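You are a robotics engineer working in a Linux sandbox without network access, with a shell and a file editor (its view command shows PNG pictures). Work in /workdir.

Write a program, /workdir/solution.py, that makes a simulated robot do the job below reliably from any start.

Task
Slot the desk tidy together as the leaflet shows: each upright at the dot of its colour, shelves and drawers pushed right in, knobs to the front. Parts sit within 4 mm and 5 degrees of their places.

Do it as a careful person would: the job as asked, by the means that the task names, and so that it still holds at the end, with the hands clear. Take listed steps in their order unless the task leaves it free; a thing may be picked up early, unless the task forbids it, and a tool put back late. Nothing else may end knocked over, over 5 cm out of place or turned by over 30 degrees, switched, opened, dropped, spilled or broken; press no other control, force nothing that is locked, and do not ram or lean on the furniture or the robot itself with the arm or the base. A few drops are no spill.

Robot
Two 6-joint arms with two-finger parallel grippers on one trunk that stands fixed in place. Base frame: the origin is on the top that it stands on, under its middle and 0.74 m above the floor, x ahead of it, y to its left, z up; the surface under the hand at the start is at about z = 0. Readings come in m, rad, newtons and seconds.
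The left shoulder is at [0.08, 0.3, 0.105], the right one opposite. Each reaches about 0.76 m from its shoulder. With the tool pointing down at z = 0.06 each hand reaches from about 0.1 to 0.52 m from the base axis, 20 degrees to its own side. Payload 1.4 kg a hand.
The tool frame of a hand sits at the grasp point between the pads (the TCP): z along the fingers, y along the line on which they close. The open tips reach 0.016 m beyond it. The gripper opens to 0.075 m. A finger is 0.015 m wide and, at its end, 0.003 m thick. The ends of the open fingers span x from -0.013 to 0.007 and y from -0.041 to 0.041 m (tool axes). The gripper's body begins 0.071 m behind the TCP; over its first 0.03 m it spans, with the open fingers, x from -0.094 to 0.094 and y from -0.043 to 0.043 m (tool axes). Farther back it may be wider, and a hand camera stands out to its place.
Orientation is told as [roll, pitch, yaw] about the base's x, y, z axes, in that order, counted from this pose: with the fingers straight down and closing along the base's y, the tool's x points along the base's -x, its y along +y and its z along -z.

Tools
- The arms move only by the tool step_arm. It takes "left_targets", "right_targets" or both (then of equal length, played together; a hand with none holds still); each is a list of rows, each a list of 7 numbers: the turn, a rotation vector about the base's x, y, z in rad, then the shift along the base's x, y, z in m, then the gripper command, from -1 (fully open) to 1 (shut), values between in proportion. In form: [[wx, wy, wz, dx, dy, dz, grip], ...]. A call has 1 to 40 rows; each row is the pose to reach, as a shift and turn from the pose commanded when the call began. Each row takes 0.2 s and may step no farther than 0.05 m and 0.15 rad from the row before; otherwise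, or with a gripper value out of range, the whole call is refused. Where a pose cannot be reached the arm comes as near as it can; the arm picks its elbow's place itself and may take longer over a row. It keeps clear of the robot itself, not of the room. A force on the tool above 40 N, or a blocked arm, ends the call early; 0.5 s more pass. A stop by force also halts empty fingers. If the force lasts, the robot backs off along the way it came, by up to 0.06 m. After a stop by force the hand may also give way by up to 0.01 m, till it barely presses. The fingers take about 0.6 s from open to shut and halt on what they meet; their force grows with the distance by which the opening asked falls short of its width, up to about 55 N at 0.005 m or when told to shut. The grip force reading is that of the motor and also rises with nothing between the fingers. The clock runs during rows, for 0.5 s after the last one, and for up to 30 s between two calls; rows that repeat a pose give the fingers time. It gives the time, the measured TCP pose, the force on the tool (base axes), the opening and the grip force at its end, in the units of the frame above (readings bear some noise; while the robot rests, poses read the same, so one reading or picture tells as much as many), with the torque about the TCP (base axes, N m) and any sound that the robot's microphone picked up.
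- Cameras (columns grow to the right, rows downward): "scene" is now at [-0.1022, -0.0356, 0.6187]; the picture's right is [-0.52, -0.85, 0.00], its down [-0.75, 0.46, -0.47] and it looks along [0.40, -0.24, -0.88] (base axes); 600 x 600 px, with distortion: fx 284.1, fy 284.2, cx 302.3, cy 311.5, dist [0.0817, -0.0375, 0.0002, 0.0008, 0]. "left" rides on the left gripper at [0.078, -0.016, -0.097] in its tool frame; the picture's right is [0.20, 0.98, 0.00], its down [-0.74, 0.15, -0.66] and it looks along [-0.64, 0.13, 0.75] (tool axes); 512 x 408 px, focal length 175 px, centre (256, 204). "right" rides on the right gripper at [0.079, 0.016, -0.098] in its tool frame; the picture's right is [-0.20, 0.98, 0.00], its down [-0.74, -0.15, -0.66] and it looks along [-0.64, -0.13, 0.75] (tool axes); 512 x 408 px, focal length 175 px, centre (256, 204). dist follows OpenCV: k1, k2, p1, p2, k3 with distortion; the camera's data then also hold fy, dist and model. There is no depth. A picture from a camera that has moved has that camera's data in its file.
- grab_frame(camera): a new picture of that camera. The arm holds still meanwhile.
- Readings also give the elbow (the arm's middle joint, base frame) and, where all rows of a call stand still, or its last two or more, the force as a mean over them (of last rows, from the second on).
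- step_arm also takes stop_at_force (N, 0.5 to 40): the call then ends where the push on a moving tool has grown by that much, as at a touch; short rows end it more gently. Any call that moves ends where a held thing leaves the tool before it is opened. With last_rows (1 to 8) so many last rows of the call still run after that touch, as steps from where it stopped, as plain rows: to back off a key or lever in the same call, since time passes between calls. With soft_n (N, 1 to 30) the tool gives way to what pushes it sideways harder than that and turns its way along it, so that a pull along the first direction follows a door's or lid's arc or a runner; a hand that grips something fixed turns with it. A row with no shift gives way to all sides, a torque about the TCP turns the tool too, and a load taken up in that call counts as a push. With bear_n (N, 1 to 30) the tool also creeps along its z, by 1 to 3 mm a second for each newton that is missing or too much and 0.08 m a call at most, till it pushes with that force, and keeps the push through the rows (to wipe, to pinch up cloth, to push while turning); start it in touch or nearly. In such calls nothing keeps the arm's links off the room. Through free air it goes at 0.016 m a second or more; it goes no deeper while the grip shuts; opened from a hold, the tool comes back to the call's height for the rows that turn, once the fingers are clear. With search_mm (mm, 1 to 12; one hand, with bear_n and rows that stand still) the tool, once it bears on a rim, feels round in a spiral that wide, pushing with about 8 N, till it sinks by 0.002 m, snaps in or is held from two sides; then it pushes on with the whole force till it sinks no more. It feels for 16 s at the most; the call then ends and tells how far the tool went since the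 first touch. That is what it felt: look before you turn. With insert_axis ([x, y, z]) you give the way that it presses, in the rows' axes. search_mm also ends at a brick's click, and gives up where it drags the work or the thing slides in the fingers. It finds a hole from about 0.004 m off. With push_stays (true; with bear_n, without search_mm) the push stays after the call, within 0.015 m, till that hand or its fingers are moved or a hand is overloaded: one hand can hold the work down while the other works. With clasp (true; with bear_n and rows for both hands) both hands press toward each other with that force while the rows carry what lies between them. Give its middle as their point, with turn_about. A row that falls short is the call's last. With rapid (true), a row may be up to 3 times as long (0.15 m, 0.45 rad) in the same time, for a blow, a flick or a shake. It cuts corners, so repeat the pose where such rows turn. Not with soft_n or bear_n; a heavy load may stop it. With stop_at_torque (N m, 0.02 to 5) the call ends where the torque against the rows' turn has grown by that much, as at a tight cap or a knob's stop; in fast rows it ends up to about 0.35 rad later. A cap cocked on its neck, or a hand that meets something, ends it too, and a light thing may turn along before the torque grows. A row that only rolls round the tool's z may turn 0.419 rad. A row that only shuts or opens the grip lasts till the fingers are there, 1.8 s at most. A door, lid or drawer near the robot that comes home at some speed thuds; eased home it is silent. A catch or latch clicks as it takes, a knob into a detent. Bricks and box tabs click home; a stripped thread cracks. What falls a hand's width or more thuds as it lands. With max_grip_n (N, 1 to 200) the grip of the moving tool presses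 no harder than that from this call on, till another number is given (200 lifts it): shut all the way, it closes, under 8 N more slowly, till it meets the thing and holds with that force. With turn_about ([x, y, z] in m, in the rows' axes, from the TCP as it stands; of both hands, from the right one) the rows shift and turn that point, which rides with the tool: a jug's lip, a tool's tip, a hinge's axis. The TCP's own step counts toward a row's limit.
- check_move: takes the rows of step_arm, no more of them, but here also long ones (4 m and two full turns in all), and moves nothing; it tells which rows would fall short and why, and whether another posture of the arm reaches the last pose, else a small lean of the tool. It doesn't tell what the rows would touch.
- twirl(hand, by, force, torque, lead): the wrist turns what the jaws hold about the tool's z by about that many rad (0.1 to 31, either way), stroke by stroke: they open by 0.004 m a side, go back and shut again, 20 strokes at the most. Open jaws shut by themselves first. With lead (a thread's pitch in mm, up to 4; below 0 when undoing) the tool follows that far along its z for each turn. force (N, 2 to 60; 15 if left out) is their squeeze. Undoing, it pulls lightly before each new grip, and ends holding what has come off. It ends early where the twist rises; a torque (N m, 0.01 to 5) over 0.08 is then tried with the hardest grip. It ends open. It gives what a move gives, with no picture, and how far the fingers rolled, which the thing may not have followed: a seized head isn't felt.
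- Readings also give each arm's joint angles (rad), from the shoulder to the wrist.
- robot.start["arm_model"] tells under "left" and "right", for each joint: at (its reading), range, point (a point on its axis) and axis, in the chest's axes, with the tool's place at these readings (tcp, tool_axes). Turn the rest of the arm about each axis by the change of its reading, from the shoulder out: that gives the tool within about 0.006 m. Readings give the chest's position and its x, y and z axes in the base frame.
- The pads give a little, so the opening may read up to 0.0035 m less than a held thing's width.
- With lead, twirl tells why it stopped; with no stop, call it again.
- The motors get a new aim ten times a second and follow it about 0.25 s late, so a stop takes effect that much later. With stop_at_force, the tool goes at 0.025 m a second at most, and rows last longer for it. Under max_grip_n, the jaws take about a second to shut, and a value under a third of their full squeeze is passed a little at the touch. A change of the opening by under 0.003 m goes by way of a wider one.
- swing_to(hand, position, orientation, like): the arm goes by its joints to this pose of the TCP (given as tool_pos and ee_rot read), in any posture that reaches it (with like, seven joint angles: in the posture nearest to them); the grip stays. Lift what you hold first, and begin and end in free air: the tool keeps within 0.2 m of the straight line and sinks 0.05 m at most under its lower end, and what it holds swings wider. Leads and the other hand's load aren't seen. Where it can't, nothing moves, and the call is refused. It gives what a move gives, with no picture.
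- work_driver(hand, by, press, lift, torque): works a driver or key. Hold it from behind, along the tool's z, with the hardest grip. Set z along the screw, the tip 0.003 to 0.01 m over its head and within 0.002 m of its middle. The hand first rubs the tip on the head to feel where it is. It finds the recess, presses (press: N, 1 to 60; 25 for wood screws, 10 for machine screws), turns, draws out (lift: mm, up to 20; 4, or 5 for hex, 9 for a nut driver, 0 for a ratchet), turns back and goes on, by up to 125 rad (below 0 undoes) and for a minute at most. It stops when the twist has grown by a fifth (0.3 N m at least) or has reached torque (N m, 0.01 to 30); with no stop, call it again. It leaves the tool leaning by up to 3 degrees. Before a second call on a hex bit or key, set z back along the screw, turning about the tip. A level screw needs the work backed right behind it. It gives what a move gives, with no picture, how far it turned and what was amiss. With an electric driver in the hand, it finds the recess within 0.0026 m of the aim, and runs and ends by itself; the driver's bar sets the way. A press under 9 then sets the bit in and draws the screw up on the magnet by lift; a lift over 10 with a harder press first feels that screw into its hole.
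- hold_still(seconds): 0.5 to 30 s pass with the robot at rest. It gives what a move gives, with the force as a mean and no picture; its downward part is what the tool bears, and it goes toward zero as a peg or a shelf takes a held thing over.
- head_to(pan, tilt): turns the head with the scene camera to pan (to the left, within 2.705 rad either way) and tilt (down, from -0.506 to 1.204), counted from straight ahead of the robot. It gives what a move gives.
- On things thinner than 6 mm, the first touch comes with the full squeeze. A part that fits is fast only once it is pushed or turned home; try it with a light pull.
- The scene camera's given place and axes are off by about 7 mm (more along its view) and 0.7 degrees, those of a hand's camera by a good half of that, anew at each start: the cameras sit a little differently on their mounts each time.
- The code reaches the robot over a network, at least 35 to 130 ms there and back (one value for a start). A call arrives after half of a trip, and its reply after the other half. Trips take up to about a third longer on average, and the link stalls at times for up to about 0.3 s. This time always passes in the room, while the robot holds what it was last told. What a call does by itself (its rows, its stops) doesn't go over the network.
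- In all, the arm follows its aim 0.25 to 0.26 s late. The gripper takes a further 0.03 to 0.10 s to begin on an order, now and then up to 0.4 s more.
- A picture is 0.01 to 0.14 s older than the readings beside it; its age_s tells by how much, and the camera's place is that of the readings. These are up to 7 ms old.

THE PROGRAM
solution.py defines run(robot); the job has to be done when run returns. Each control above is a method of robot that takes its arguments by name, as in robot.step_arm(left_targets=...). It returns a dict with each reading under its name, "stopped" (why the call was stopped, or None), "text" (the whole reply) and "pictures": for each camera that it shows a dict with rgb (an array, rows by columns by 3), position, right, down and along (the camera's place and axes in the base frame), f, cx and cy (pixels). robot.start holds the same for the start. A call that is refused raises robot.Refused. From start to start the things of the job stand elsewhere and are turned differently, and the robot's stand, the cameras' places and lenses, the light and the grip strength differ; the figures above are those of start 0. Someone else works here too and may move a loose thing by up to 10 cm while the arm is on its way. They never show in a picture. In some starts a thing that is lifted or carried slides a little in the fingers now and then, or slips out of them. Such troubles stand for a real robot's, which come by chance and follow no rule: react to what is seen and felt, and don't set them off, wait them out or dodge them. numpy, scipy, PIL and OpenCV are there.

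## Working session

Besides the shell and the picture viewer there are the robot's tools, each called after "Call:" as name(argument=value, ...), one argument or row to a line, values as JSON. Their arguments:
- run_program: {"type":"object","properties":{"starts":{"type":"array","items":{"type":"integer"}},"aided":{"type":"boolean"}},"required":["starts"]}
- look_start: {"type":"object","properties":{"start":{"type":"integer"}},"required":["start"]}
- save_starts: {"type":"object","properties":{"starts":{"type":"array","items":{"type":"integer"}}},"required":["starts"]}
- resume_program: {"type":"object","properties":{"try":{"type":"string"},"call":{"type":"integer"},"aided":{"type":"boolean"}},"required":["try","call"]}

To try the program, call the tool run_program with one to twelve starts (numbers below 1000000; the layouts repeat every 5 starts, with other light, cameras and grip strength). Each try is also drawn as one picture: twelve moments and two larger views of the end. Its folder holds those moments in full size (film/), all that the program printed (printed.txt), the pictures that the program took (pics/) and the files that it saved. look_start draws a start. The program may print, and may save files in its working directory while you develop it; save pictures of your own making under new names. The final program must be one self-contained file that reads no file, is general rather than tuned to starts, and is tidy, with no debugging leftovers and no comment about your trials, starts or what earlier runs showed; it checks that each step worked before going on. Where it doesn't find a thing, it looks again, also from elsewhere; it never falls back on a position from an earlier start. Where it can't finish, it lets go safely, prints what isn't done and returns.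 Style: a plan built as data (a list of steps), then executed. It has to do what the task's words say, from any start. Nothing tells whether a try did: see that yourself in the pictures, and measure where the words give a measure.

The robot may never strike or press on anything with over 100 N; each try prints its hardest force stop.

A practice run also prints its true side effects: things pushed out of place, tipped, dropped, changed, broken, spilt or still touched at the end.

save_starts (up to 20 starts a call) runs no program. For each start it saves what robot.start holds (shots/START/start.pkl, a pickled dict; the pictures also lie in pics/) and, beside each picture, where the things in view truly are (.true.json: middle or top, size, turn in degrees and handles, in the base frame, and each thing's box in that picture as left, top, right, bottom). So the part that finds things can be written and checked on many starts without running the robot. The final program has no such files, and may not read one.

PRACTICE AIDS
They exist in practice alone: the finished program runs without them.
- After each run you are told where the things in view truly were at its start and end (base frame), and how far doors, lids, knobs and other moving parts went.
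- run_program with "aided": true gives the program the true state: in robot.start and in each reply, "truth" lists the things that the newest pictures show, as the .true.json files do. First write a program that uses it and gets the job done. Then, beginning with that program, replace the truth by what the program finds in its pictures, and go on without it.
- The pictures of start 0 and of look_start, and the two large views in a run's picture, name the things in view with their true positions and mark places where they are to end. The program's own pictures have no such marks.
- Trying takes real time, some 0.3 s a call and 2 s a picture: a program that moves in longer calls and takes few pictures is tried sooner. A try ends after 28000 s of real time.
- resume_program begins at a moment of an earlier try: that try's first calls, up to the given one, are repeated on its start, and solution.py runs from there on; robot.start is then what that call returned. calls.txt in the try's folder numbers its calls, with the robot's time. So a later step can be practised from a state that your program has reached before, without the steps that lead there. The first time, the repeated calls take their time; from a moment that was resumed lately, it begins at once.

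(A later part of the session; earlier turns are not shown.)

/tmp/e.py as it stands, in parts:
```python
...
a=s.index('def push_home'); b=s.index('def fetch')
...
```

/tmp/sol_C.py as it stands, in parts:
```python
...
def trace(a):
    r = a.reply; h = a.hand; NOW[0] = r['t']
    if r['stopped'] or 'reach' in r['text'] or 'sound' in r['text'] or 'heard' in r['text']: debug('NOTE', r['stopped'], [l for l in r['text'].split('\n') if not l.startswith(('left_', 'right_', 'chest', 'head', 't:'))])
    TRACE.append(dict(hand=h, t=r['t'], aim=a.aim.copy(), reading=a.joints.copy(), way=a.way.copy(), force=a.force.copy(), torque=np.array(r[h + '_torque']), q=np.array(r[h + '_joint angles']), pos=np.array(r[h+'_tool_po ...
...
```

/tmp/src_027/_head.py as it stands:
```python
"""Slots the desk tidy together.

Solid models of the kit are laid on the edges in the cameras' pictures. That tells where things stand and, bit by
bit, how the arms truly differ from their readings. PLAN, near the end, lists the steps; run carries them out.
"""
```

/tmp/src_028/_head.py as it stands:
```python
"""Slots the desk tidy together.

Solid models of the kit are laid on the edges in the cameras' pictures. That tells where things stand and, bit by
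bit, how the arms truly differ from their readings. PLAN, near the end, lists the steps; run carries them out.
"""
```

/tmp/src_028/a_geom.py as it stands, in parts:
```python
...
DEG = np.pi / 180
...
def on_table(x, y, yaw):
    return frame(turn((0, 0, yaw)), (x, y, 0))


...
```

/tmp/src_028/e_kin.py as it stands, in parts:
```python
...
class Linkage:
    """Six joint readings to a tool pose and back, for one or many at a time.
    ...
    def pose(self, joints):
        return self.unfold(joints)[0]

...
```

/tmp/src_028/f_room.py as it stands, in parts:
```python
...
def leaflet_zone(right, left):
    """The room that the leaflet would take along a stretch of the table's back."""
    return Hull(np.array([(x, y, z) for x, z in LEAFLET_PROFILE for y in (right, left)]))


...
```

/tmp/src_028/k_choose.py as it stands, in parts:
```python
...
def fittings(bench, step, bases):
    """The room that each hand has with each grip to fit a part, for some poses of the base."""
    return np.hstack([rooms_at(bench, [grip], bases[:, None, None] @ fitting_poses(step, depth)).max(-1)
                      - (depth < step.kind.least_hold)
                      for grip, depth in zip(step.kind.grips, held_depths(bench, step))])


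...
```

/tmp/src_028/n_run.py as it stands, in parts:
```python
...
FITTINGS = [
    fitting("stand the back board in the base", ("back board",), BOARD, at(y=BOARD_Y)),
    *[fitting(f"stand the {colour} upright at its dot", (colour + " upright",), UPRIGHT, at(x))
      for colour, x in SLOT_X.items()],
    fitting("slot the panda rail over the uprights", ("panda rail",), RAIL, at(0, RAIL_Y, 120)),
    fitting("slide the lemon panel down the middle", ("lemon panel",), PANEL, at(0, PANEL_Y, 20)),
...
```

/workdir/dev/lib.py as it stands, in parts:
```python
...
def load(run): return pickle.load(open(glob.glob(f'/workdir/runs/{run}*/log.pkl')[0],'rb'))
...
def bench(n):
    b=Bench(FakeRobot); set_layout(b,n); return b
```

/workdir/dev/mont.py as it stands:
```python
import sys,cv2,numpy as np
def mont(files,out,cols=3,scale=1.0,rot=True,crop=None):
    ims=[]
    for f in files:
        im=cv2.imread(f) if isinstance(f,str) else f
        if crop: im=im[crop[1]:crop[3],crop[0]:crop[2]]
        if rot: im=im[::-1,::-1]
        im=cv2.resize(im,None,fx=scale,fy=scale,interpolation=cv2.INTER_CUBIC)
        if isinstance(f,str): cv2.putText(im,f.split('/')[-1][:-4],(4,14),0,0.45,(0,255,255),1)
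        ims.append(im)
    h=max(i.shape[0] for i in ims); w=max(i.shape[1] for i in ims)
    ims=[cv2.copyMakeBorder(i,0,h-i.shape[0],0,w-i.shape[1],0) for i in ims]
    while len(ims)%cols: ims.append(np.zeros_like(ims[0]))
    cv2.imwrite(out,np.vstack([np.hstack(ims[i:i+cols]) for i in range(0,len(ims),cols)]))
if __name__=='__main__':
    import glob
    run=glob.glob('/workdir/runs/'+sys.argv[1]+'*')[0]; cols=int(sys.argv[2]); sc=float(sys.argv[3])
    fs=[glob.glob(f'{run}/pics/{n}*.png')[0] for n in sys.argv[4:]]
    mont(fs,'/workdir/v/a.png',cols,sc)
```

```bash
cd /workdir; python3 dev/mont.py 027_start90 4 0.6 639 650 657 662 670 675 680 705 716 722 735 742 755 761 767 772 781 786 804 811
```

```text
(no output)
```

View /workdir/v/a.png

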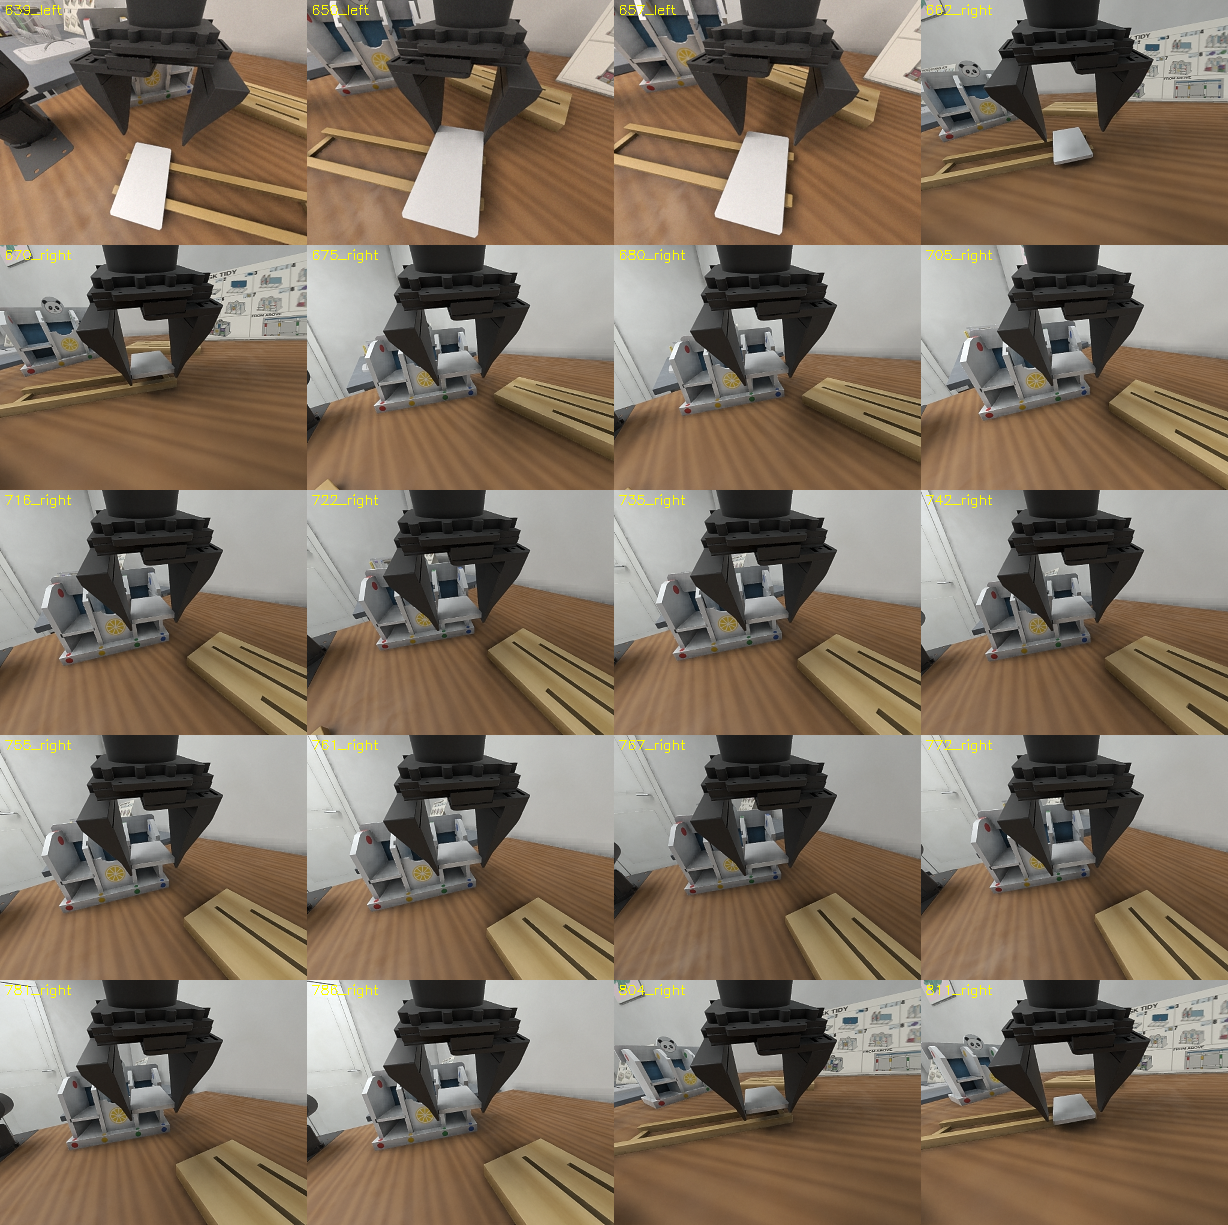

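```bash
cd /workdir; python3 dev/final.py; cp solution.py /tmp/solution_029.py; diff /tmp/solution_027.py solution.py
```

```text
2885 lines; 0 longer than 120
581c581
<         if len(points) > 20:
---
>         if len(points) > 20 and len(ring):
1396c1396,1397
< STANDING = ("base", "long holder", "short holder", "shelf rest", "pink drawer", "mint drawer", "purple drawer")
---
> DRAWERS = ("pink drawer", "mint drawer", "purple drawer")
> STANDING = ("base", "long holder", "short holder", "shelf rest", *DRAWERS)
1430c1431
<     shapes.update({paint + " drawer": drawer_shape(paint) for paint in ("pink", "mint", "purple")})
---
>     shapes.update({name: drawer_shape(name.split()[0]) for name in DRAWERS})
1617a1619,1620
>         if root.name in DRAWERS:
>             self.mind_knob(view, root, view.pose @ seen)
1619a1623,1629
>     def mind_knob(self, view, drawer, pose):
>         """Takes a drawer that was seen at a pose to stand the other way round if its knob shows at the other end."""
>         half_turn, others = spin(z=np.pi), self.strangers(drawer)
>         here, there = (mark_votes(view, (drawer.shape, way), others) for way in (pose, pose @ half_turn))
>         if there > here + 0.25:
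>             drawer.seat, drawer.place = drawer.seat @ half_turn, drawer.place @ half_turn
> 
2714c2724
<     """Pushes a fitted part toward a depth in short stretches, with shaking fingertips; gives the depth they reach."""
---
>     """Pushes a fitted part toward a depth with shaking fingertips, if they can get at it; gives the depth reached."""
2719c2729
<         raise Trouble(f"the fingers cannot get at the {part.name}")
---
>         return start
```

Call:
run_program(
  starts=[67,68,69,106,130,72,73,74,111,135,140,116],
)

```text
start 67: the program ran to its end; ended at 1818 s after 881 calls; force stops 0; side effects: none; picture: runs/029_start67/film.png
truly, at the start (base frame, m): desk tidy base middle [0.248, 0.089, 0.01], turned -84.0 degrees; red-dot upright middle [0.199, -0.124, 0.077], turned -88.0 degrees; yellow-dot upright middle [0.202, -0.2, 0.077], turned -88.0 degrees; green-dot upright middle [0.197, -0.086, 0.077], turned -88.0 degrees; blue-dot upright middle [0.2, -0.162, 0.077], turned -88.0 degrees; back board middle [0.452, 0.361, 0.065], turned -94.0 degrees; panda rail middle [0.416, 0.364, 0.039], turned -94.0 degrees; lemon panel middle [0.38, 0.366, 0.042], turned -94.0 degrees; small shelf board middle [0.232, 0.453, 0.017], turned -85.0 degrees; small shelf board middle [0.24, 0.366, 0.017], turned -85.0 degrees; small shelf board middle [0.248, 0.278, 0.017], turned -85.0 degrees; pink mini drawer middle [0.224, -0.276, 0.018], turned -92.0 degrees; green mini drawer middle [0.199, -0.367, 0.018], turned -89.0 degrees; purple mini drawer middle [0.362, -0.252, 0.018], turned -83.0 degrees; long board holder middle [0.416, 0.364, 0.01], turned -94.0 degrees; shelf rest middle [0.24, 0.366, 0.007], turned -85.0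 degrees
truly, at the end (base frame, m): desk tidy base middle [0.372, 0.089, 0.01], turned -90.0 degrees; red-dot upright middle [0.369, 0.185, 0.077], turned -90.0 degrees; yellow-dot upright middle [0.369, 0.126, 0.077], turned -90.0 degrees; green-dot upright middle [0.369, 0.053, 0.077], turned -90.0 degrees; blue-dot upright middle [0.37, -0.007, 0.077], turned -90.0 degrees; back board middle [0.418, 0.089, 0.065], turned -90.0 degrees; panda rail middle [0.397, 0.089, 0.154], turned -90.0 degrees; lemon panel middle [0.332, 0.089, 0.057], turned -90.0 degrees; small shelf board middle [0.369, 0.156, 0.061], turned -90.0 degrees; small shelf board middle [0.37, 0.023, 0.106], turned -90.0 degrees; small shelf board middle [0.37, 0.023, 0.061], turned -90.0 degrees; pink mini drawer middle [0.363, 0.155, 0.038], turned -91.0 degrees; green mini drawer middle [0.365, 0.022, 0.038], turned -90.0 degrees; purple mini drawer middle [0.363, 0.023, 0.082], turned -90.0 degrees
The desk tidy is together.

start 68: the program ran to its end; ended at 1835 s after 879 calls; force stops 0; side effects: none; picture: runs/029_start68/film.png
truly, at the start (base frame, m): desk tidy base middle [0.247, 0.114, 0.01], turned -91.0 degrees; red-dot upright middle [0.227, -0.102, 0.077], turned -73.0 degrees; yellow-dot upright middle [0.249, -0.175, 0.077], turned -73.0 degrees; green-dot upright middle [0.216, -0.065, 0.077], turned -73.0 degrees; blue-dot upright middle [0.238, -0.138, 0.077], turned -73.0 degrees; back board middle [0.457, 0.387, 0.065], turned -90.0 degrees; panda rail middle [0.421, 0.387, 0.039], turned -90.0 degrees; lemon panel middle [0.385, 0.387, 0.042], turned -90.0 degrees; small shelf board middle [0.203, 0.491, 0.017], turned -77.0 degrees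; small shelf board middle [0.223, 0.405, 0.017], turned -77.0 degrees; small shelf board middle [0.244, 0.32, 0.017], turned -77.0 degrees; pink mini drawer middle [0.22, -0.269, 0.018], turned -87.0 degrees; green mini drawer middle [0.197, -0.368, 0.018], turned -118.0 degrees; purple mini drawer middle [0.405, -0.18, 0.018], turned -102.0 degrees; long board holder middle [0.421, 0.387, 0.01], turned -90.0 degrees; shelf rest middle [0.223, 0.405, 0.007], turned -77.0 degrees
truly, at the end (base frame, m): desk tidy base middle [0.271, 0.145, 0.01], turned -7.0 degrees; red-dot upright middle [0.175, 0.154, 0.077], turned -7.0 degrees; yellow-dot upright middle [0.235, 0.146, 0.077], turned -7.0 degrees; green-dot upright middle [0.307, 0.138, 0.077], turned -7.0 degrees; blue-dot upright middle [0.367, 0.13, 0.077], turned -7.0 degrees; back board middle [0.277, 0.19, 0.065], turned -7.0 degrees; panda rail middle [0.274, 0.17, 0.154], turned -7.0 degrees; lemon panel middle [0.267, 0.105, 0.057], turned -7.0 degrees; small shelf board middle [0.337, 0.134, 0.106], turned -7.0 degrees; small shelf board middle [0.205, 0.15, 0.061], turned -7.0 degrees; pink mini drawer middle [0.205, 0.145, 0.038], turned -7.0 degrees; green mini drawer middle [0.337, 0.127, 0.038], turned -7.0 degrees; purple mini drawer middle [0.337, 0.128, 0.082], turned -7.0 degrees
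Trying again to set the base down within reach: the right arm was stopped on its way.
The desk tidy is together.

start 69: the program ran to its end; ended at 2017 s after 911 calls; force stops 0; side effects: none; picture: runs/029_start69/film.png
truly, at the start (base frame, m): desk tidy base middle [0.259, 0.105, 0.01], turned -112.0 degrees; red-dot upright middle [0.136, -0.113, 0.077], turned -68.0 degrees; yellow-dot upright middle [0.164, -0.184, 0.077], turned -68.0 degrees; green-dot upright middle [0.122, -0.078, 0.077], turned -68.0 degrees; blue-dot upright middle [0.15, -0.148, 0.077], turned -68.0 degrees; back board middle [0.42, 0.414, 0.065], turned -75.0 degrees; panda rail middle [0.386, 0.404, 0.039], turned -75.0 degrees; lemon panel middle [0.351, 0.395, 0.042], turned -75.0 degrees; small shelf board middle [0.209, 0.471, 0.017], turned -101.0 degrees; small shelf board middle [0.192, 0.385, 0.017], turned -101.0 degrees; small shelf board middle [0.175, 0.298, 0.017], turned -101.0 degrees; pink mini drawer middle [0.237, -0.275, 0.018], turned -94.0 degrees; green mini drawer middle [0.254, -0.379, 0.018], turned -55.0 degrees; purple mini drawer middle [0.48, -0.176, 0.018], turned -73.0 degrees; long board holder middle [0.386, 0.404, 0.01], turned -75.0 degrees; desk tidy leaflet middle [0.61, 0.181, 0.133], turned -86.0 degrees
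truly, at the end (base frame, m): desk tidy base middle [0.362, -0.029, 0.01], turned -88.0 degrees; red-dot upright middle [0.356, 0.067, 0.077], turned -88.0 degrees; yellow-dot upright middle [0.358, 0.007, 0.077], turned -88.0 degrees; green-dot upright middle [0.36, -0.066, 0.077], turned -88.0 degrees; blue-dot upright middle [0.362, -0.126, 0.077], turned -88.0 degrees; back board middle [0.407, -0.028, 0.065], turned -88.0 degrees; panda rail middle [0.387, -0.028, 0.154], turned -88.0 degrees; lemon panel middle [0.322, -0.03, 0.057], turned -88.0 degrees; small shelf board middle [0.357, 0.037, 0.061], turned -88.0 degrees; small shelf board middle [0.361, -0.096, 0.061], turned -88.0 degrees; small shelf board middle [0.361, -0.095, 0.106], turned -88.0 degrees; pink mini drawer middle [0.352, 0.036, 0.038], turned -88.0 degrees; green mini drawer middle [0.356, -0.097, 0.038], turned -88.0 degrees; purple mini drawer middle [0.356, -0.096, 0.082], turned -88.0 degrees
The desk tidy is together.

start 106: the program ran to its end; ended at 1735 s after 835 calls; force stops 0; side effects: none; picture: runs/029_start106/film.png
truly, at the start (base frame, m): desk tidy base middle [0.297, 0.102, 0.01], turned -74.0 degrees; red-dot upright middle [0.307, -0.114, 0.077], turned -65.0 degrees; yellow-dot upright middle [0.34, -0.183, 0.077], turned -65.0 degrees; green-dot upright middle [0.292, -0.08, 0.077], turned -65.0 degrees; blue-dot upright middle [0.323, -0.149, 0.077], turned -65.0 degrees; back board middle [0.423, 0.403, 0.065], turned -89.0 degrees; panda rail middle [0.387, 0.402, 0.039], turned -89.0 degrees; lemon panel middle [0.351, 0.402, 0.042], turned -89.0 degrees; small shelf board middle [0.163, 0.462, 0.017], turned -69.0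 degrees; small shelf board middle [0.194, 0.38, 0.017], turned -69.0 degrees; small shelf board middle [0.225, 0.297, 0.017], turned -69.0 degrees; pink mini drawer middle [0.205, -0.274, 0.018], turned -92.0 degrees; green mini drawer middle [0.276, -0.393, 0.018], turned -54.0 degrees; purple mini drawer middle [0.416, -0.303, 0.018], turned -103.0 degrees; long board holder middle [0.387, 0.402, 0.01], turned -89.0 degrees; short board holder middle [0.318, -0.13, 0.01], turned -65.0 degrees
truly, at the end (base frame, m): desk tidy base middle [0.302, 0.151, 0.01], turned 1.0 degrees; red-dot upright middle [0.205, 0.147, 0.077], turned 1.0 degrees; yellow-dot upright middle [0.265, 0.148, 0.077], turned 1.0 degrees; green-dot upright middle [0.338, 0.149, 0.077], turned 1.0 degrees; blue-dot upright middle [0.399, 0.15, 0.077], turned 1.0 degrees; back board middle [0.301, 0.197, 0.065], turned 1.0 degrees; panda rail middle [0.301, 0.176, 0.154], turned 1.0 degrees; lemon panel middle [0.303, 0.112, 0.057], turned 1.0 degrees; small shelf board middle [0.368, 0.149, 0.106], turned 1.0 degrees; small shelf board middle [0.235, 0.147, 0.061], turned 1.0 degrees; green mini drawer middle [0.368, 0.143, 0.038], turned 1.0 degrees; purple mini drawer middle [0.368, 0.142, 0.082], turned 2.0 degrees
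The desk tidy is together.

start 130: the simulator could not run this start; take another

start 72: the program ran to its end; ended at 1825 s after 853 calls; force stops 0; side effects: none; picture: runs/029_start72/film.png
truly, at the start (base frame, m): desk tidy base middle [0.248, 0.089, 0.01], turned -84.0 degrees; red-dot upright middle [0.199, -0.124, 0.077], turned -88.0 degrees; yellow-dot upright middle [0.202, -0.2, 0.077], turned -88.0 degrees; green-dot upright middle [0.197, -0.086, 0.077], turned -88.0 degrees; blue-dot upright middle [0.2, -0.162, 0.077], turned -88.0 degrees; back board middle [0.452, 0.361, 0.065], turned -94.0 degrees; panda rail middle [0.416, 0.364, 0.039], turned -94.0 degrees; lemon panel middle [0.38, 0.366, 0.042], turned -94.0 degrees; small shelf board middle [0.232, 0.453, 0.017], turned -85.0 degrees; small shelf board middle [0.24, 0.366, 0.017], turned -85.0 degrees; small shelf board middle [0.248, 0.278, 0.017], turned -85.0 degrees; pink mini drawer middle [0.224, -0.276, 0.018], turned -92.0 degrees; green mini drawer middle [0.199, -0.367, 0.018], turned -89.0 degrees; purple mini drawer middle [0.362, -0.252, 0.018], turned -83.0 degrees; long board holder middle [0.416, 0.364, 0.01], turned -94.0 degrees; shelf rest middle [0.24, 0.366, 0.007], turned -85.0 degrees
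truly, at the end (base frame, m): desk tidy base middle [0.368, 0.075, 0.01], turned -90.0 degrees; red-dot upright middle [0.365, 0.171, 0.077], turned -90.0 degrees; yellow-dot upright middle [0.365, 0.111, 0.077], turned -90.0 degrees; green-dot upright middle [0.365, 0.038, 0.077], turned -90.0 degrees; blue-dot upright middle [0.366, -0.022, 0.077], turned -90.0 degrees; back board middle [0.414, 0.075, 0.065], turned -90.0 degrees; panda rail middle [0.393, 0.075, 0.154], turned -90.0 degrees; lemon panel middle [0.329, 0.074, 0.057], turned -90.0 degrees; small shelf board middle [0.366, 0.141, 0.061], turned -90.0 degrees; small shelf board middle [0.366, 0.008, 0.106], turned -90.0 degrees; small shelf board middle [0.366, 0.008, 0.061], turned -90.0 degrees; pink mini drawer middle [0.361, 0.141, 0.038], turned -90.0 degrees; green mini drawer middle [0.36, 0.008, 0.038], turned -90.0 degrees; purple mini drawer middle [0.359, 0.007, 0.082], turned -90.0 degrees
The desk tidy is together.

start 73: the program ran to its end; ended at 1718 s after 794 calls; force stops 0; side effects: none; picture: runs/029_start73/film.png
truly, at the start (base frame, m): desk tidy base middle [0.247, 0.114, 0.01], turned -91.0 degrees; red-dot upright middle [0.227, -0.102, 0.077], turned -73.0 degrees; yellow-dot upright middle [0.249, -0.175, 0.077], turned -73.0 degrees; green-dot upright middle [0.216, -0.065, 0.077], turned -73.0 degrees; blue-dot upright middle [0.238, -0.138, 0.077], turned -73.0 degrees; back board middle [0.457, 0.387, 0.065], turned -90.0 degrees; panda rail middle [0.421, 0.387, 0.039], turned -90.0 degrees; lemon panel middle [0.385, 0.387, 0.042], turned -90.0 degrees; small shelf board middle [0.203, 0.491, 0.017], turned -77.0 degrees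; small shelf board middle [0.223, 0.405, 0.017], turned -77.0 degrees; small shelf board middle [0.244, 0.32, 0.017], turned -77.0 degrees; pink mini drawer middle [0.22, -0.269, 0.018], turned -87.0 degrees; green mini drawer middle [0.197, -0.368, 0.018], turned -118.0 degrees; purple mini drawer middle [0.405, -0.18, 0.018], turned -102.0 degrees; long board holder middle [0.421, 0.387, 0.01], turned -90.0 degrees; shelf rest middle [0.223, 0.405, 0.007], turned -77.0 degrees
truly, at the end (base frame, m): desk tidy base middle [0.249, 0.156, 0.01], turned 1.0 degrees; red-dot upright middle [0.152, 0.152, 0.077], turned 1.0 degrees; yellow-dot upright middle [0.212, 0.153, 0.077], turned 1.0 degrees; green-dot upright middle [0.285, 0.154, 0.077], turned 1.0 degrees; blue-dot upright middle [0.345, 0.155, 0.077], turned 1.0 degrees; back board middle [0.248, 0.202, 0.065], turned 1.0 degrees; panda rail middle [0.248, 0.181, 0.154], turned 1.0 degrees; lemon panel middle [0.249, 0.116, 0.057], turned 1.0 degrees; small shelf board middle [0.182, 0.153, 0.061], turned 1.0 degrees; small shelf board middle [0.314, 0.154, 0.106], turned 1.0 degrees; pink mini drawer middle [0.181, 0.148, 0.038], turned 1.0 degrees; green mini drawer middle [0.316, 0.15, 0.038], turned 1.0 degrees; purple mini drawer middle [0.316, 0.149, 0.082], turned 1.0 degrees
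The desk tidy is together.

start 74: the program ran to its end; ended at 1867 s after 811 calls; force stops 0; side effects: none; picture: runs/029_start74/film.png
truly, at the start (base frame, m): desk tidy base middle [0.259, 0.105, 0.01], turned -112.0 degrees; red-dot upright middle [0.136, -0.113, 0.077], turned -68.0 degrees; yellow-dot upright middle [0.164, -0.184, 0.077], turned -68.0 degrees; green-dot upright middle [0.122, -0.078, 0.077], turned -68.0 degrees; blue-dot upright middle [0.15, -0.148, 0.077], turned -68.0 degrees; back board middle [0.42, 0.413, 0.065], turned -75.0 degrees; panda rail middle [0.386, 0.404, 0.039], turned -75.0 degrees; lemon panel middle [0.351, 0.395, 0.042], turned -75.0 degrees; small shelf board middle [0.209, 0.471, 0.017], turned -101.0 degrees; small shelf board middle [0.192, 0.385, 0.017], turned -101.0 degrees; small shelf board middle [0.175, 0.298, 0.017], turned -101.0 degrees; pink mini drawer middle [0.237, -0.275, 0.018], turned -94.0 degrees; green mini drawer middle [0.254, -0.379, 0.018], turned -55.0 degrees; purple mini drawer middle [0.48, -0.176, 0.018], turned -73.0 degrees; long board holder middle [0.386, 0.404, 0.01], turned -75.0 degrees; desk tidy leaflet middle [0.61, 0.181, 0.133], turned -86.0 degrees
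truly, at the end (base frame, m): desk tidy base middle [0.372, -0.03, 0.01], turned -88.0 degrees; red-dot upright middle [0.365, 0.066, 0.077], turned -88.0 degrees; yellow-dot upright middle [0.367, 0.007, 0.077], turned -88.0 degrees; green-dot upright middle [0.37, -0.067, 0.077], turned -88.0 degrees; blue-dot upright middle [0.372, -0.127, 0.077], turned -88.0 degrees; back board middle [0.417, -0.028, 0.065], turned -88.0 degrees; panda rail middle [0.397, -0.029, 0.154], turned -88.0 degrees; lemon panel middle [0.332, -0.032, 0.057], turned -88.0 degrees; small shelf board middle [0.367, 0.037, 0.061], turned -88.0 degrees; small shelf board middle [0.372, -0.097, 0.061], turned -88.0 degrees; small shelf board middle [0.371, -0.096, 0.106], turned -88.0 degrees; pink mini drawer middle [0.362, 0.037, 0.038], turned -88.0 degrees; green mini drawer middle [0.365, -0.097, 0.038], turned -88.0 degrees; purple mini drawer middle [0.366, -0.097, 0.082], turned -87.0 degrees
The desk tidy is together.

start 111: the simulator could not run this start; take another

start 135: the program ran to its end; ended at 1737 s after 879 calls; force stops 0; side effects: none; picture: runs/029_start135/film.png
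truly, at the start (base frame, m): desk tidy base middle [0.257, -0.309, 0.01], turned -95.0 degrees; red-dot upright middle [0.324, -0.508, 0.077], turned -90.0 degrees; yellow-dot upright middle [0.324, -0.584, 0.077], turned -90.0 degrees; green-dot upright middle [0.324, -0.47, 0.077], turned -90.0 degrees; blue-dot upright middle [0.324, -0.546, 0.077], turned -90.0 degrees; back board middle [0.456, -0.064, 0.065], turned -93.0 degrees; panda rail middle [0.42, -0.063, 0.039], turned -93.0 degrees; lemon panel middle [0.384, -0.061, 0.042], turned -93.0 degrees; small shelf board middle [0.134, 0.071, 0.017], turned -65.0 degrees; small shelf board middle [0.171, -0.009, 0.017], turned -65.0 degrees; small shelf board middle [0.209, -0.088, 0.017], turned -65.0 degrees; pink mini drawer middle [0.18, -0.607, 0.018], turned -117.0 degrees; green mini drawer middle [0.194, -0.76, 0.018], turned -120.0 degrees; purple mini drawer middle [0.452, -0.693, 0.018], turned -85.0 degrees; short board holder middle [0.327, -0.527, 0.01], turned -90.0 degrees; long board holder middle [0.42, -0.063, 0.01], turned -93.0 degrees
truly, at the end (base frame, m): desk tidy base middle [0.33, 0.249, 0.01], turned 5.0 degrees; red-dot upright middle [0.234, 0.238, 0.077], turned 5.0 degrees; yellow-dot upright middle [0.294, 0.243, 0.077], turned 5.0 degrees; green-dot upright middle [0.366, 0.249, 0.077], turned 5.0 degrees; blue-dot upright middle [0.426, 0.255, 0.077], turned 5.0 degrees; back board middle [0.326, 0.294, 0.065], turned 5.0 degrees; panda rail middle [0.328, 0.274, 0.154], turned 5.0 degrees; lemon panel middle [0.333, 0.209, 0.057], turned 5.0 degrees; small shelf board middle [0.396, 0.252, 0.106], turned 5.0 degrees; small shelf board middle [0.396, 0.252,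 0.061], turned 5.0 degrees; small shelf board middle [0.264, 0.241, 0.061], turned 5.0 degrees; pink mini drawer middle [0.265, 0.234, 0.038], turned 5.0 degrees; purple mini drawer middle [0.452, -0.693, 0.018], turned -85.0 degrees
Trying again to push in the lower right shelf: the shelf 2 does not go in.
Trying again to push in the mint drawer: no hand can bring the mint drawer to its place.
Trying again to push in the mint drawer: no hand can bring the mint drawer to its place.
Trying again to push in the mint drawer: no hand can bring the mint drawer to its place.
Stopped: no hand can bring the mint drawer to its place. Not done: push in the mint drawer; push in the purple drawer; check the shelves and drawers; press the back board upright

start 140: the program ran to its end; ended at 1929 s after 891 calls; force stops 0; side effects: none; picture: runs/029_start140/film.png
truly, at the start (base frame, m): desk tidy base middle [0.257, -0.309, 0.01], turned -95.0 degrees; red-dot upright middle [0.324, -0.507, 0.077], turned -90.0 degrees; yellow-dot upright middle [0.324, -0.583, 0.077], turned -90.0 degrees; green-dot upright middle [0.324, -0.468, 0.077], turned -90.0 degrees; blue-dot upright middle [0.324, -0.545, 0.077], turned -90.0 degrees; back board middle [0.456, -0.064, 0.065], turned -93.0 degrees; panda rail middle [0.42, -0.063, 0.039], turned -93.0 degrees; lemon panel middle [0.384, -0.061, 0.042], turned -93.0 degrees; small shelf board middle [0.134, 0.071, 0.017], turned -65.0 degrees; small shelf board middle [0.171, -0.009, 0.017], turned -65.0 degrees; small shelf board middle [0.209, -0.088, 0.017], turned -65.0 degrees; pink mini drawer middle [0.18, -0.607, 0.018], turned -117.0 degrees; green mini drawer middle [0.194, -0.76, 0.018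], turned -120.0 degrees; purple mini drawer middle [0.452, -0.693, 0.018], turned -85.0 degrees; short board holder middle [0.327, -0.526, 0.01], turned -90.0 degrees; long board holder middle [0.42, -0.063, 0.01], turned -93.0 degrees
truly, at the end (base frame, m): desk tidy base middle [0.329, 0.267, 0.01], turned -7.0 degrees; red-dot upright middle [0.233, 0.276, 0.077], turned -7.0 degrees; yellow-dot upright middle [0.293, 0.269, 0.077], turned -7.0 degrees; green-dot upright middle [0.365, 0.26, 0.077], turned -7.0 degrees; blue-dot upright middle [0.425, 0.253, 0.077], turned -7.0 degrees; back board middle [0.335, 0.313, 0.065], turned -7.0 degrees; panda rail middle [0.332, 0.292, 0.154], turned -7.0 degrees; lemon panel middle [0.324, 0.228, 0.057], turned -7.0 degrees; small shelf board middle [0.394, 0.257, 0.106], turned -7.0 degrees; small shelf board middle [0.395, 0.257, 0.061], turned -7.0 degrees; small shelf board middle [0.263, 0.273, 0.061], turned -7.0 degrees; pink mini drawer middle [0.262, 0.268, 0.038], turned -7.0 degrees; green mini drawer middle [0.395, 0.251, 0.038], turned -6.0 degrees; purple mini drawer middle [0.395, 0.25, 0.082], turned -7.0 degrees
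The desk tidy is together.

start 116: the simulator could not run this start; take another
```

```bash
cd /workdir; ls runs/029_start135/pics | grep png | sort -n | sed 's/_right.png/r/;s/_left.png/l/;s/_scene.png/S/' | awk '{n=$0+0} n>=430' | tr '\n' ' '; cat > dev/h6.py <<'E'
STUB=1
exec(open('/workdir/dev/lib.py').read())
debug=lambda *a: None
b=bench(0); b.zones=[leaflet_zone(-0.55,-0.15)]
for p in ((.33,.249,5),(.328,.246,0),(.325,.245,-7.5),(.339,.246,-15),(.329,.267,-7),(.321,-.376,-174),(.31,-.371,-172.5),(.295,.15,0),(.25,.15,-7),(.37,.09,-90)):
    P=on_table(p[0],p[1],p[2]*DEG)[None]
    print(p,' '.join('%5.2f/%5.2f'%tuple(fittings(b,s,P).max((1,2))) for s in FITTINGS[7:]))
E
python3 dev/h6.py; grep -h "base pose" runs/028_start100/debug.txt runs/02[12]_start{70,85}/debug.txt 2>/dev/null | cut -c1-170
```

```text
431r 434r 448r 456l 463r 471r 477l 480S 483r 485r 491r 493r 499r 502r 504r 512r 514r 516r 521r 536r 543r 548r 550r 566r 571r 588r 593r 604r 609r 627r 632r 648r 653r 669r 674r 679r 690r 694r 700r 703S 706r 708r 717r 719r 721r 726r 741r 749l 754r 761r 765r 768S 772l 774l 780l 782l 788l 791l 793l 799l 801l 803l 807l 822l 827l 830r 837r 841r 844S 847r 849r 856r 859r 861r 864r 877r 882r 886r 895r 899r 902S 903S 904S 907r 909r 911r 913S 914S 915S 918r 920r 922r 924S 925S 926S 929r 931r 933r 935S (0.33, 0.249, 5) -0.35/ 0.37 -0.09/ 0.24 -0.00/-1.00 -0.43/ 0.37 -0.18/ 0.36 -0.08/ 0.13
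(0.328, 0.246, 0) -0.29/ 0.33 -0.04/ 0.48  0.05/ 0.27 -0.38/ 0.33 -0.13/ 0.57 -0.03/ 0.41
(0.325, 0.245, -7.5) -0.18/ 0.29  0.04/ 0.62  0.14/ 0.55 -0.30/ 0.29 -0.05/ 0.62  0.06/ 0.62
(0.339, 0.246, -15) -0.02/ 0.24  0.16/ 0.59  0.17/ 0.59 -0.15/ 0.24  0.07/ 0.59  0.18/ 0.59
(0.329, 0.267, -7) -0.12/ 0.25  0.09/ 0.53  0.18/ 0.34 -0.25/ 0.25  0.00/ 0.61  0.11/ 0.47
(0.321, -0.376, -174) -1.00/ 0.36 -0.07/ 0.26 -1.00/ 0.20 -1.00/ 0.29  0.13/ 0.10 -1.00/ 0.23
(0.31, -0.371, -172.5) -1.00/ 0.37  0.09/ 0.21 -1.00/ 0.18 -1.00/ 0.28  0.09/ 0.07 -0.02/ 0.17
(0.295, 0.15, 0) -0.57/ 0.48 -0.29/ 0.71 -0.21/ 0.71 -0.63/ 0.52 -0.36/ 0.71 -0.27/ 0.71
(0.25, 0.15, -7) -0.60/ 0.33 -0.29/ 0.55 -0.21/ 0.55 -0.66/ 0.31 -0.37/ 0.55 -0.28/ 0.55
(0.37, 0.09, -90)  0.33/ 0.07  0.37/ 0.38  0.34/ 0.31  0.31/ 0.10  0.17/ 0.23  0.37/ 0.41
  98.6 base pose [ 310.   -365.98   -0.     -0.     -0.   -165.  ] 0.011 [0.23 0.23 0.23 0.25 0.2  0.22 0.21 0.25 0.16 0.14 0.25 0.13 0.14]
  98.6 base pose [ 310.   -335.98   -0.     -0.     -0.   -157.5 ] 0.012 [0.23 0.23 0.23 0.25 0.19 0.22 0.2  0.25 0.15 0.12 0.25 0.12 0.12]
  98.6 base pose [325.   204.02  -0.     0.     0.   -37.5 ] 0.012 [0.2  0.14 0.21 0.23 0.23 0.23 0.24 0.16 0.25 0.25 0.14 0.25 0.25]
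 150.5 base pose [325.   249.74   0.     0.     0.     0.  ] 0.024 [0.15 0.2  0.22 0.22 0.21 0.23 0.25 0.25 0.16 0.16 0.25 0.23 0.21]
 110.5 base pose [325.   203.93   0.     0.     0.   -37.5 ] 0.161 0.012 [0.2  0.21 0.22 0.23 0.23 0.23 0.23 0.23 0.25 0.25 0.24 0.25 0.23]
 157.2 base pose [325.  200.    0.    0.    0.  -37.5] 0.271 0.012 [0.2  0.21 0.22 0.23 0.23 0.23 0.23 0.23 0.25 0.25 0.25 0.25 0.23]
 129.7 base pose [ 325.   -372.99    0.     -0.     -0.   -172.5 ] 0.012 [0.23 0.23 0.24 0.25 0.23 0.23 0.25 0.24 0.23 0.18 0.25 0.09 0.14]
```

```bash
cd /workdir; python3 - <<'E'
import sys; sys.path.insert(0,'dev')
from mont import mont
import glob
fs=[glob.glob(f'runs/029_start135/pics/{n}*.png')[0] for n in '010 844 902 907 909 911 847 899'.split()]
mont(fs,'/workdir/v/a.png',3,0.9,rot=False)
E
```

```text
(no output)
```

View /workdir/v/a.png

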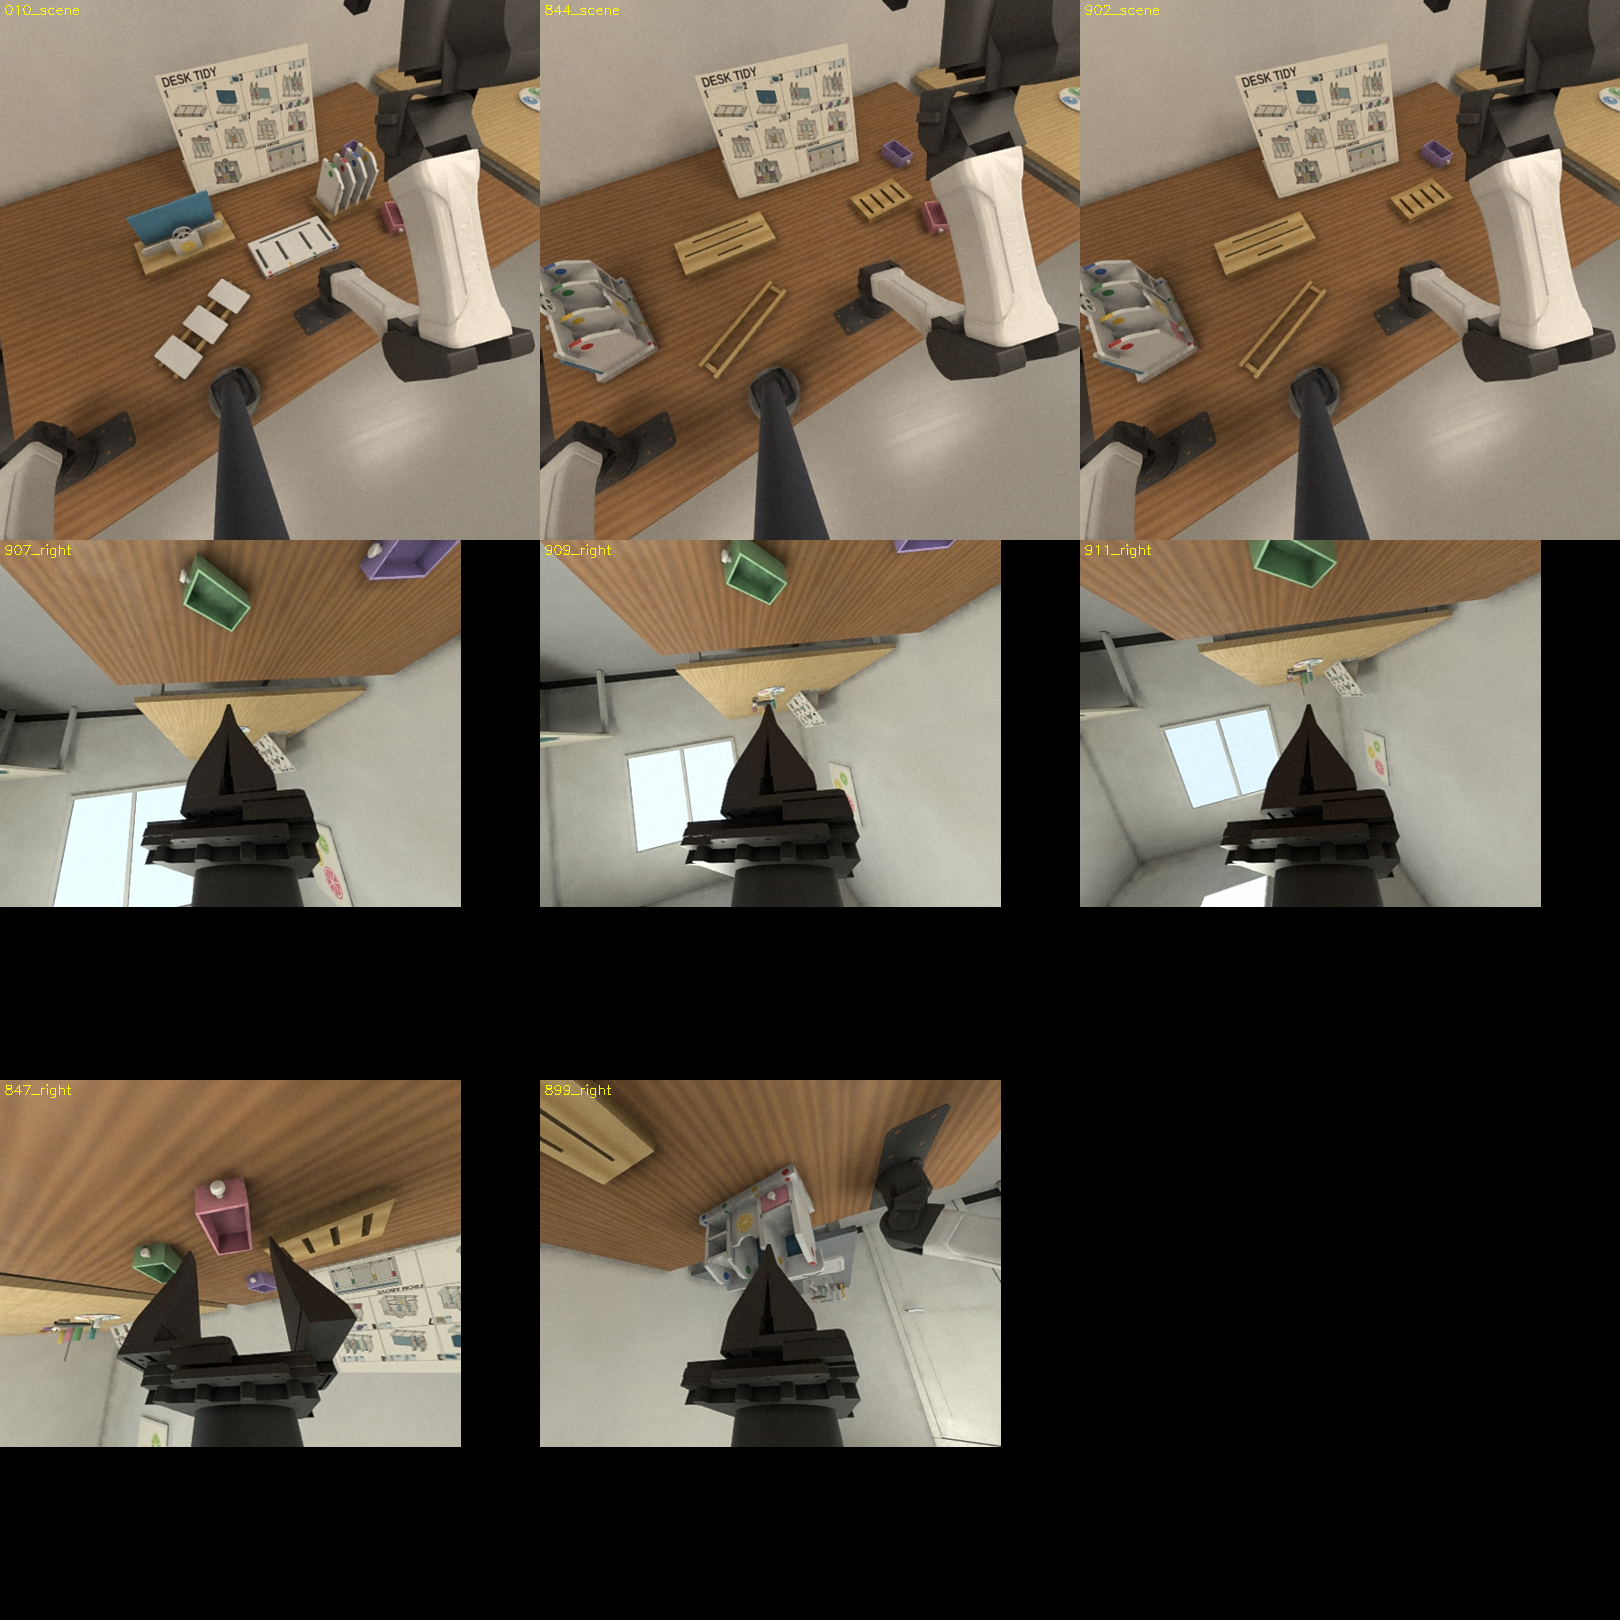

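```bash
cd /workdir; cat > dev/h7.py <<'E'
STUB=1
exec(open('/workdir/dev/lib.py').read())
import collections,os,re
rows=[]
for d in sorted(glob.glob('/workdir/runs/01[5-9]_*')+glob.glob('/workdir/runs/02[0-8]_*')):
    if not os.path.exists(d+'/trace.pkl'): continue
    T=pickle.load(open(d+'/trace.pkl','rb')); ts=np.array([e['t'] for e in T]); cur=None
    for l in open(d+'/debug.txt'):
        w=l.split()
        if len(w)>2 and w[1]=='STEP': step=int(w[2]); cur=None
        if len(w)>2 and w[1]=='gripped': cur=None
        if '== tuck' in l:
            if cur is None:
                e=T[min(np.searchsorted(ts,float(w[0]))+3,len(T)-1)]; q=e['reading']; P=Linkage(e['hand']).pose(q)
                cur=[d[-11:],step,e['hand'],round(512-516*np.cos((q[2]-.24)/2)),round(np.arccos(-P[2,2])/DEG),0,round(q[3],2),round(q[4],2)]; rows.append(cur)
            cur[5]+=1
for name,steps in (('board',[2]),('upright',[3,4,5,6]),('rail',[7]),('panel',[8]),('shelf',[9,10,11]),('drawer',[12,13,14])):
    out=[]
    for lo,hi in ((-9,25),(25,50),(50,100),(100,200),(200,999)):
        n=[r[5] for r in rows if r[1] in steps and lo<=r[3]<hi]
        out.append(f'{lo}-{hi}: n={len(n)} mean={np.mean(n or 0):.2f} >=4:{sum(k>=4 for k in n)}')
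    print(name,' | '.join(out))
for r in rows:
    if r[5]>=4: print(r)
for name,steps in (('shelf',[9,10,11]),('drawer',[12,13,14])):
    print(name,[(lo,len(n),round(np.mean(n or 0),2)) for lo in range(0,60,10) for n in [[r[5] for r in rows if r[1] in steps and lo<=r[4]<lo+10]]])
E
python3 dev/h7.py
```

```text
board -9-25: n=0 mean=0.00 >=4:0 | 25-50: n=3 mean=2.00 >=4:0 | 50-100: n=42 mean=1.38 >=4:2 | 100-200: n=11 mean=1.18 >=4:0 | 200-999: n=6 mean=1.00 >=4:0
upright -9-25: n=0 mean=0.00 >=4:0 | 25-50: n=4 mean=1.25 >=4:0 | 50-100: n=131 mean=1.56 >=4:4 | 100-200: n=92 mean=1.64 >=4:5 | 200-999: n=16 mean=2.31 >=4:2
rail -9-25: n=2 mean=1.00 >=4:0 | 25-50: n=7 mean=1.43 >=4:1 | 50-100: n=35 mean=1.37 >=4:1 | 100-200: n=12 mean=1.25 >=4:0 | 200-999: n=0 mean=0.00 >=4:0
panel -9-25: n=0 mean=0.00 >=4:0 | 25-50: n=5 mean=1.40 >=4:0 | 50-100: n=10 mean=1.00 >=4:0 | 100-200: n=36 mean=1.25 >=4:1 | 200-999: n=0 mean=0.00 >=4:0
shelf -9-25: n=0 mean=0.00 >=4:0 | 25-50: n=2 mean=2.00 >=4:0 | 50-100: n=16 mean=1.00 >=4:0 | 100-200: n=82 mean=1.01 >=4:0 | 200-999: n=38 mean=1.08 >=4:0
drawer -9-25: n=0 mean=0.00 >=4:0 | 25-50: n=1 mean=16.00 >=4:1 | 50-100: n=4 mean=1.00 >=4:0 | 100-200: n=78 mean=1.59 >=4:6 | 200-999: n=49 mean=1.06 >=4:0
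['/015_start0', 4, 'right', 201, 41, 6, 1.19, 2.27]
['/015_start0', 6, 'right', 197, 14, 8, 1.27, 1.64]
['/015_start4', 2, 'left', 52, 13, 4, 1.36, 1.37]
['/015_start4', 3, 'right', 66, 42, 4, 0.69, 1.87]
['/015_start4', 7, 'left', 38, 31, 4, 1.38, 1.12]
['/016_start3', 2, 'left', 78, 7, 4, 1.52, 1.51]
['/016_start3', 4, 'right', 88, 47, 4, 0.69, 2.1]
['018_start11', 14, 'right', 194, 38, 16, 0.45, 1.72]
['018_start12', 5, 'right', 115, 37, 5, 0.76, 1.85]
['018_start14', 5, 'right', 102, 32, 7, 0.85, 1.82]
['018_start14', 14, 'right', 34, 29, 16, 1.53, 2.06]
['019_start23', 7, 'left', 90, 30, 8, 1.36, 1.12]
['021_start37', 14, 'right', 162, 24, 5, 0.78, 1.75]
['/025_start3', 14, 'right', 167, 34, 8, 0.53, 1.51]
['/025_start3', 14, 'right', 167, 33, 7, 0.53, 1.52]
['026_start11', 5, 'right', 121, 44, 5, 0.61, 1.79]
['026_start11', 6, 'right', 62, 29, 24, 1.06, 1.53]
['/026_start3', 6, 'right', 209, 68, 16, -0.23, 1.37]
['/026_start6', 12, 'right', 154, 33, 8, 0.57, 1.95]
['/026_start6', 14, 'right', 164, 37, 4, 0.71, 2.01]
['/026_start9', 5, 'right', 90, 19, 24, 1.16, 1.63]
['/026_start9', 6, 'right', 131, 22, 24, 1.06, 1.61]
['028_start96', 8, 'left', 103, 15, 4, 1.35, 1.75]
shelf [(0, 4, 1.0), (10, 4, 1.0), (20, 41, 1.05), (30, 84, 1.02), (40, 3, 1.0), (50, 2, 2.0)]
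drawer [(0, 0, 0.0), (10, 0, 0.0), (20, 14, 2.57), (30, 104, 1.4), (40, 13, 1.0), (50, 1, 1.0)]
```

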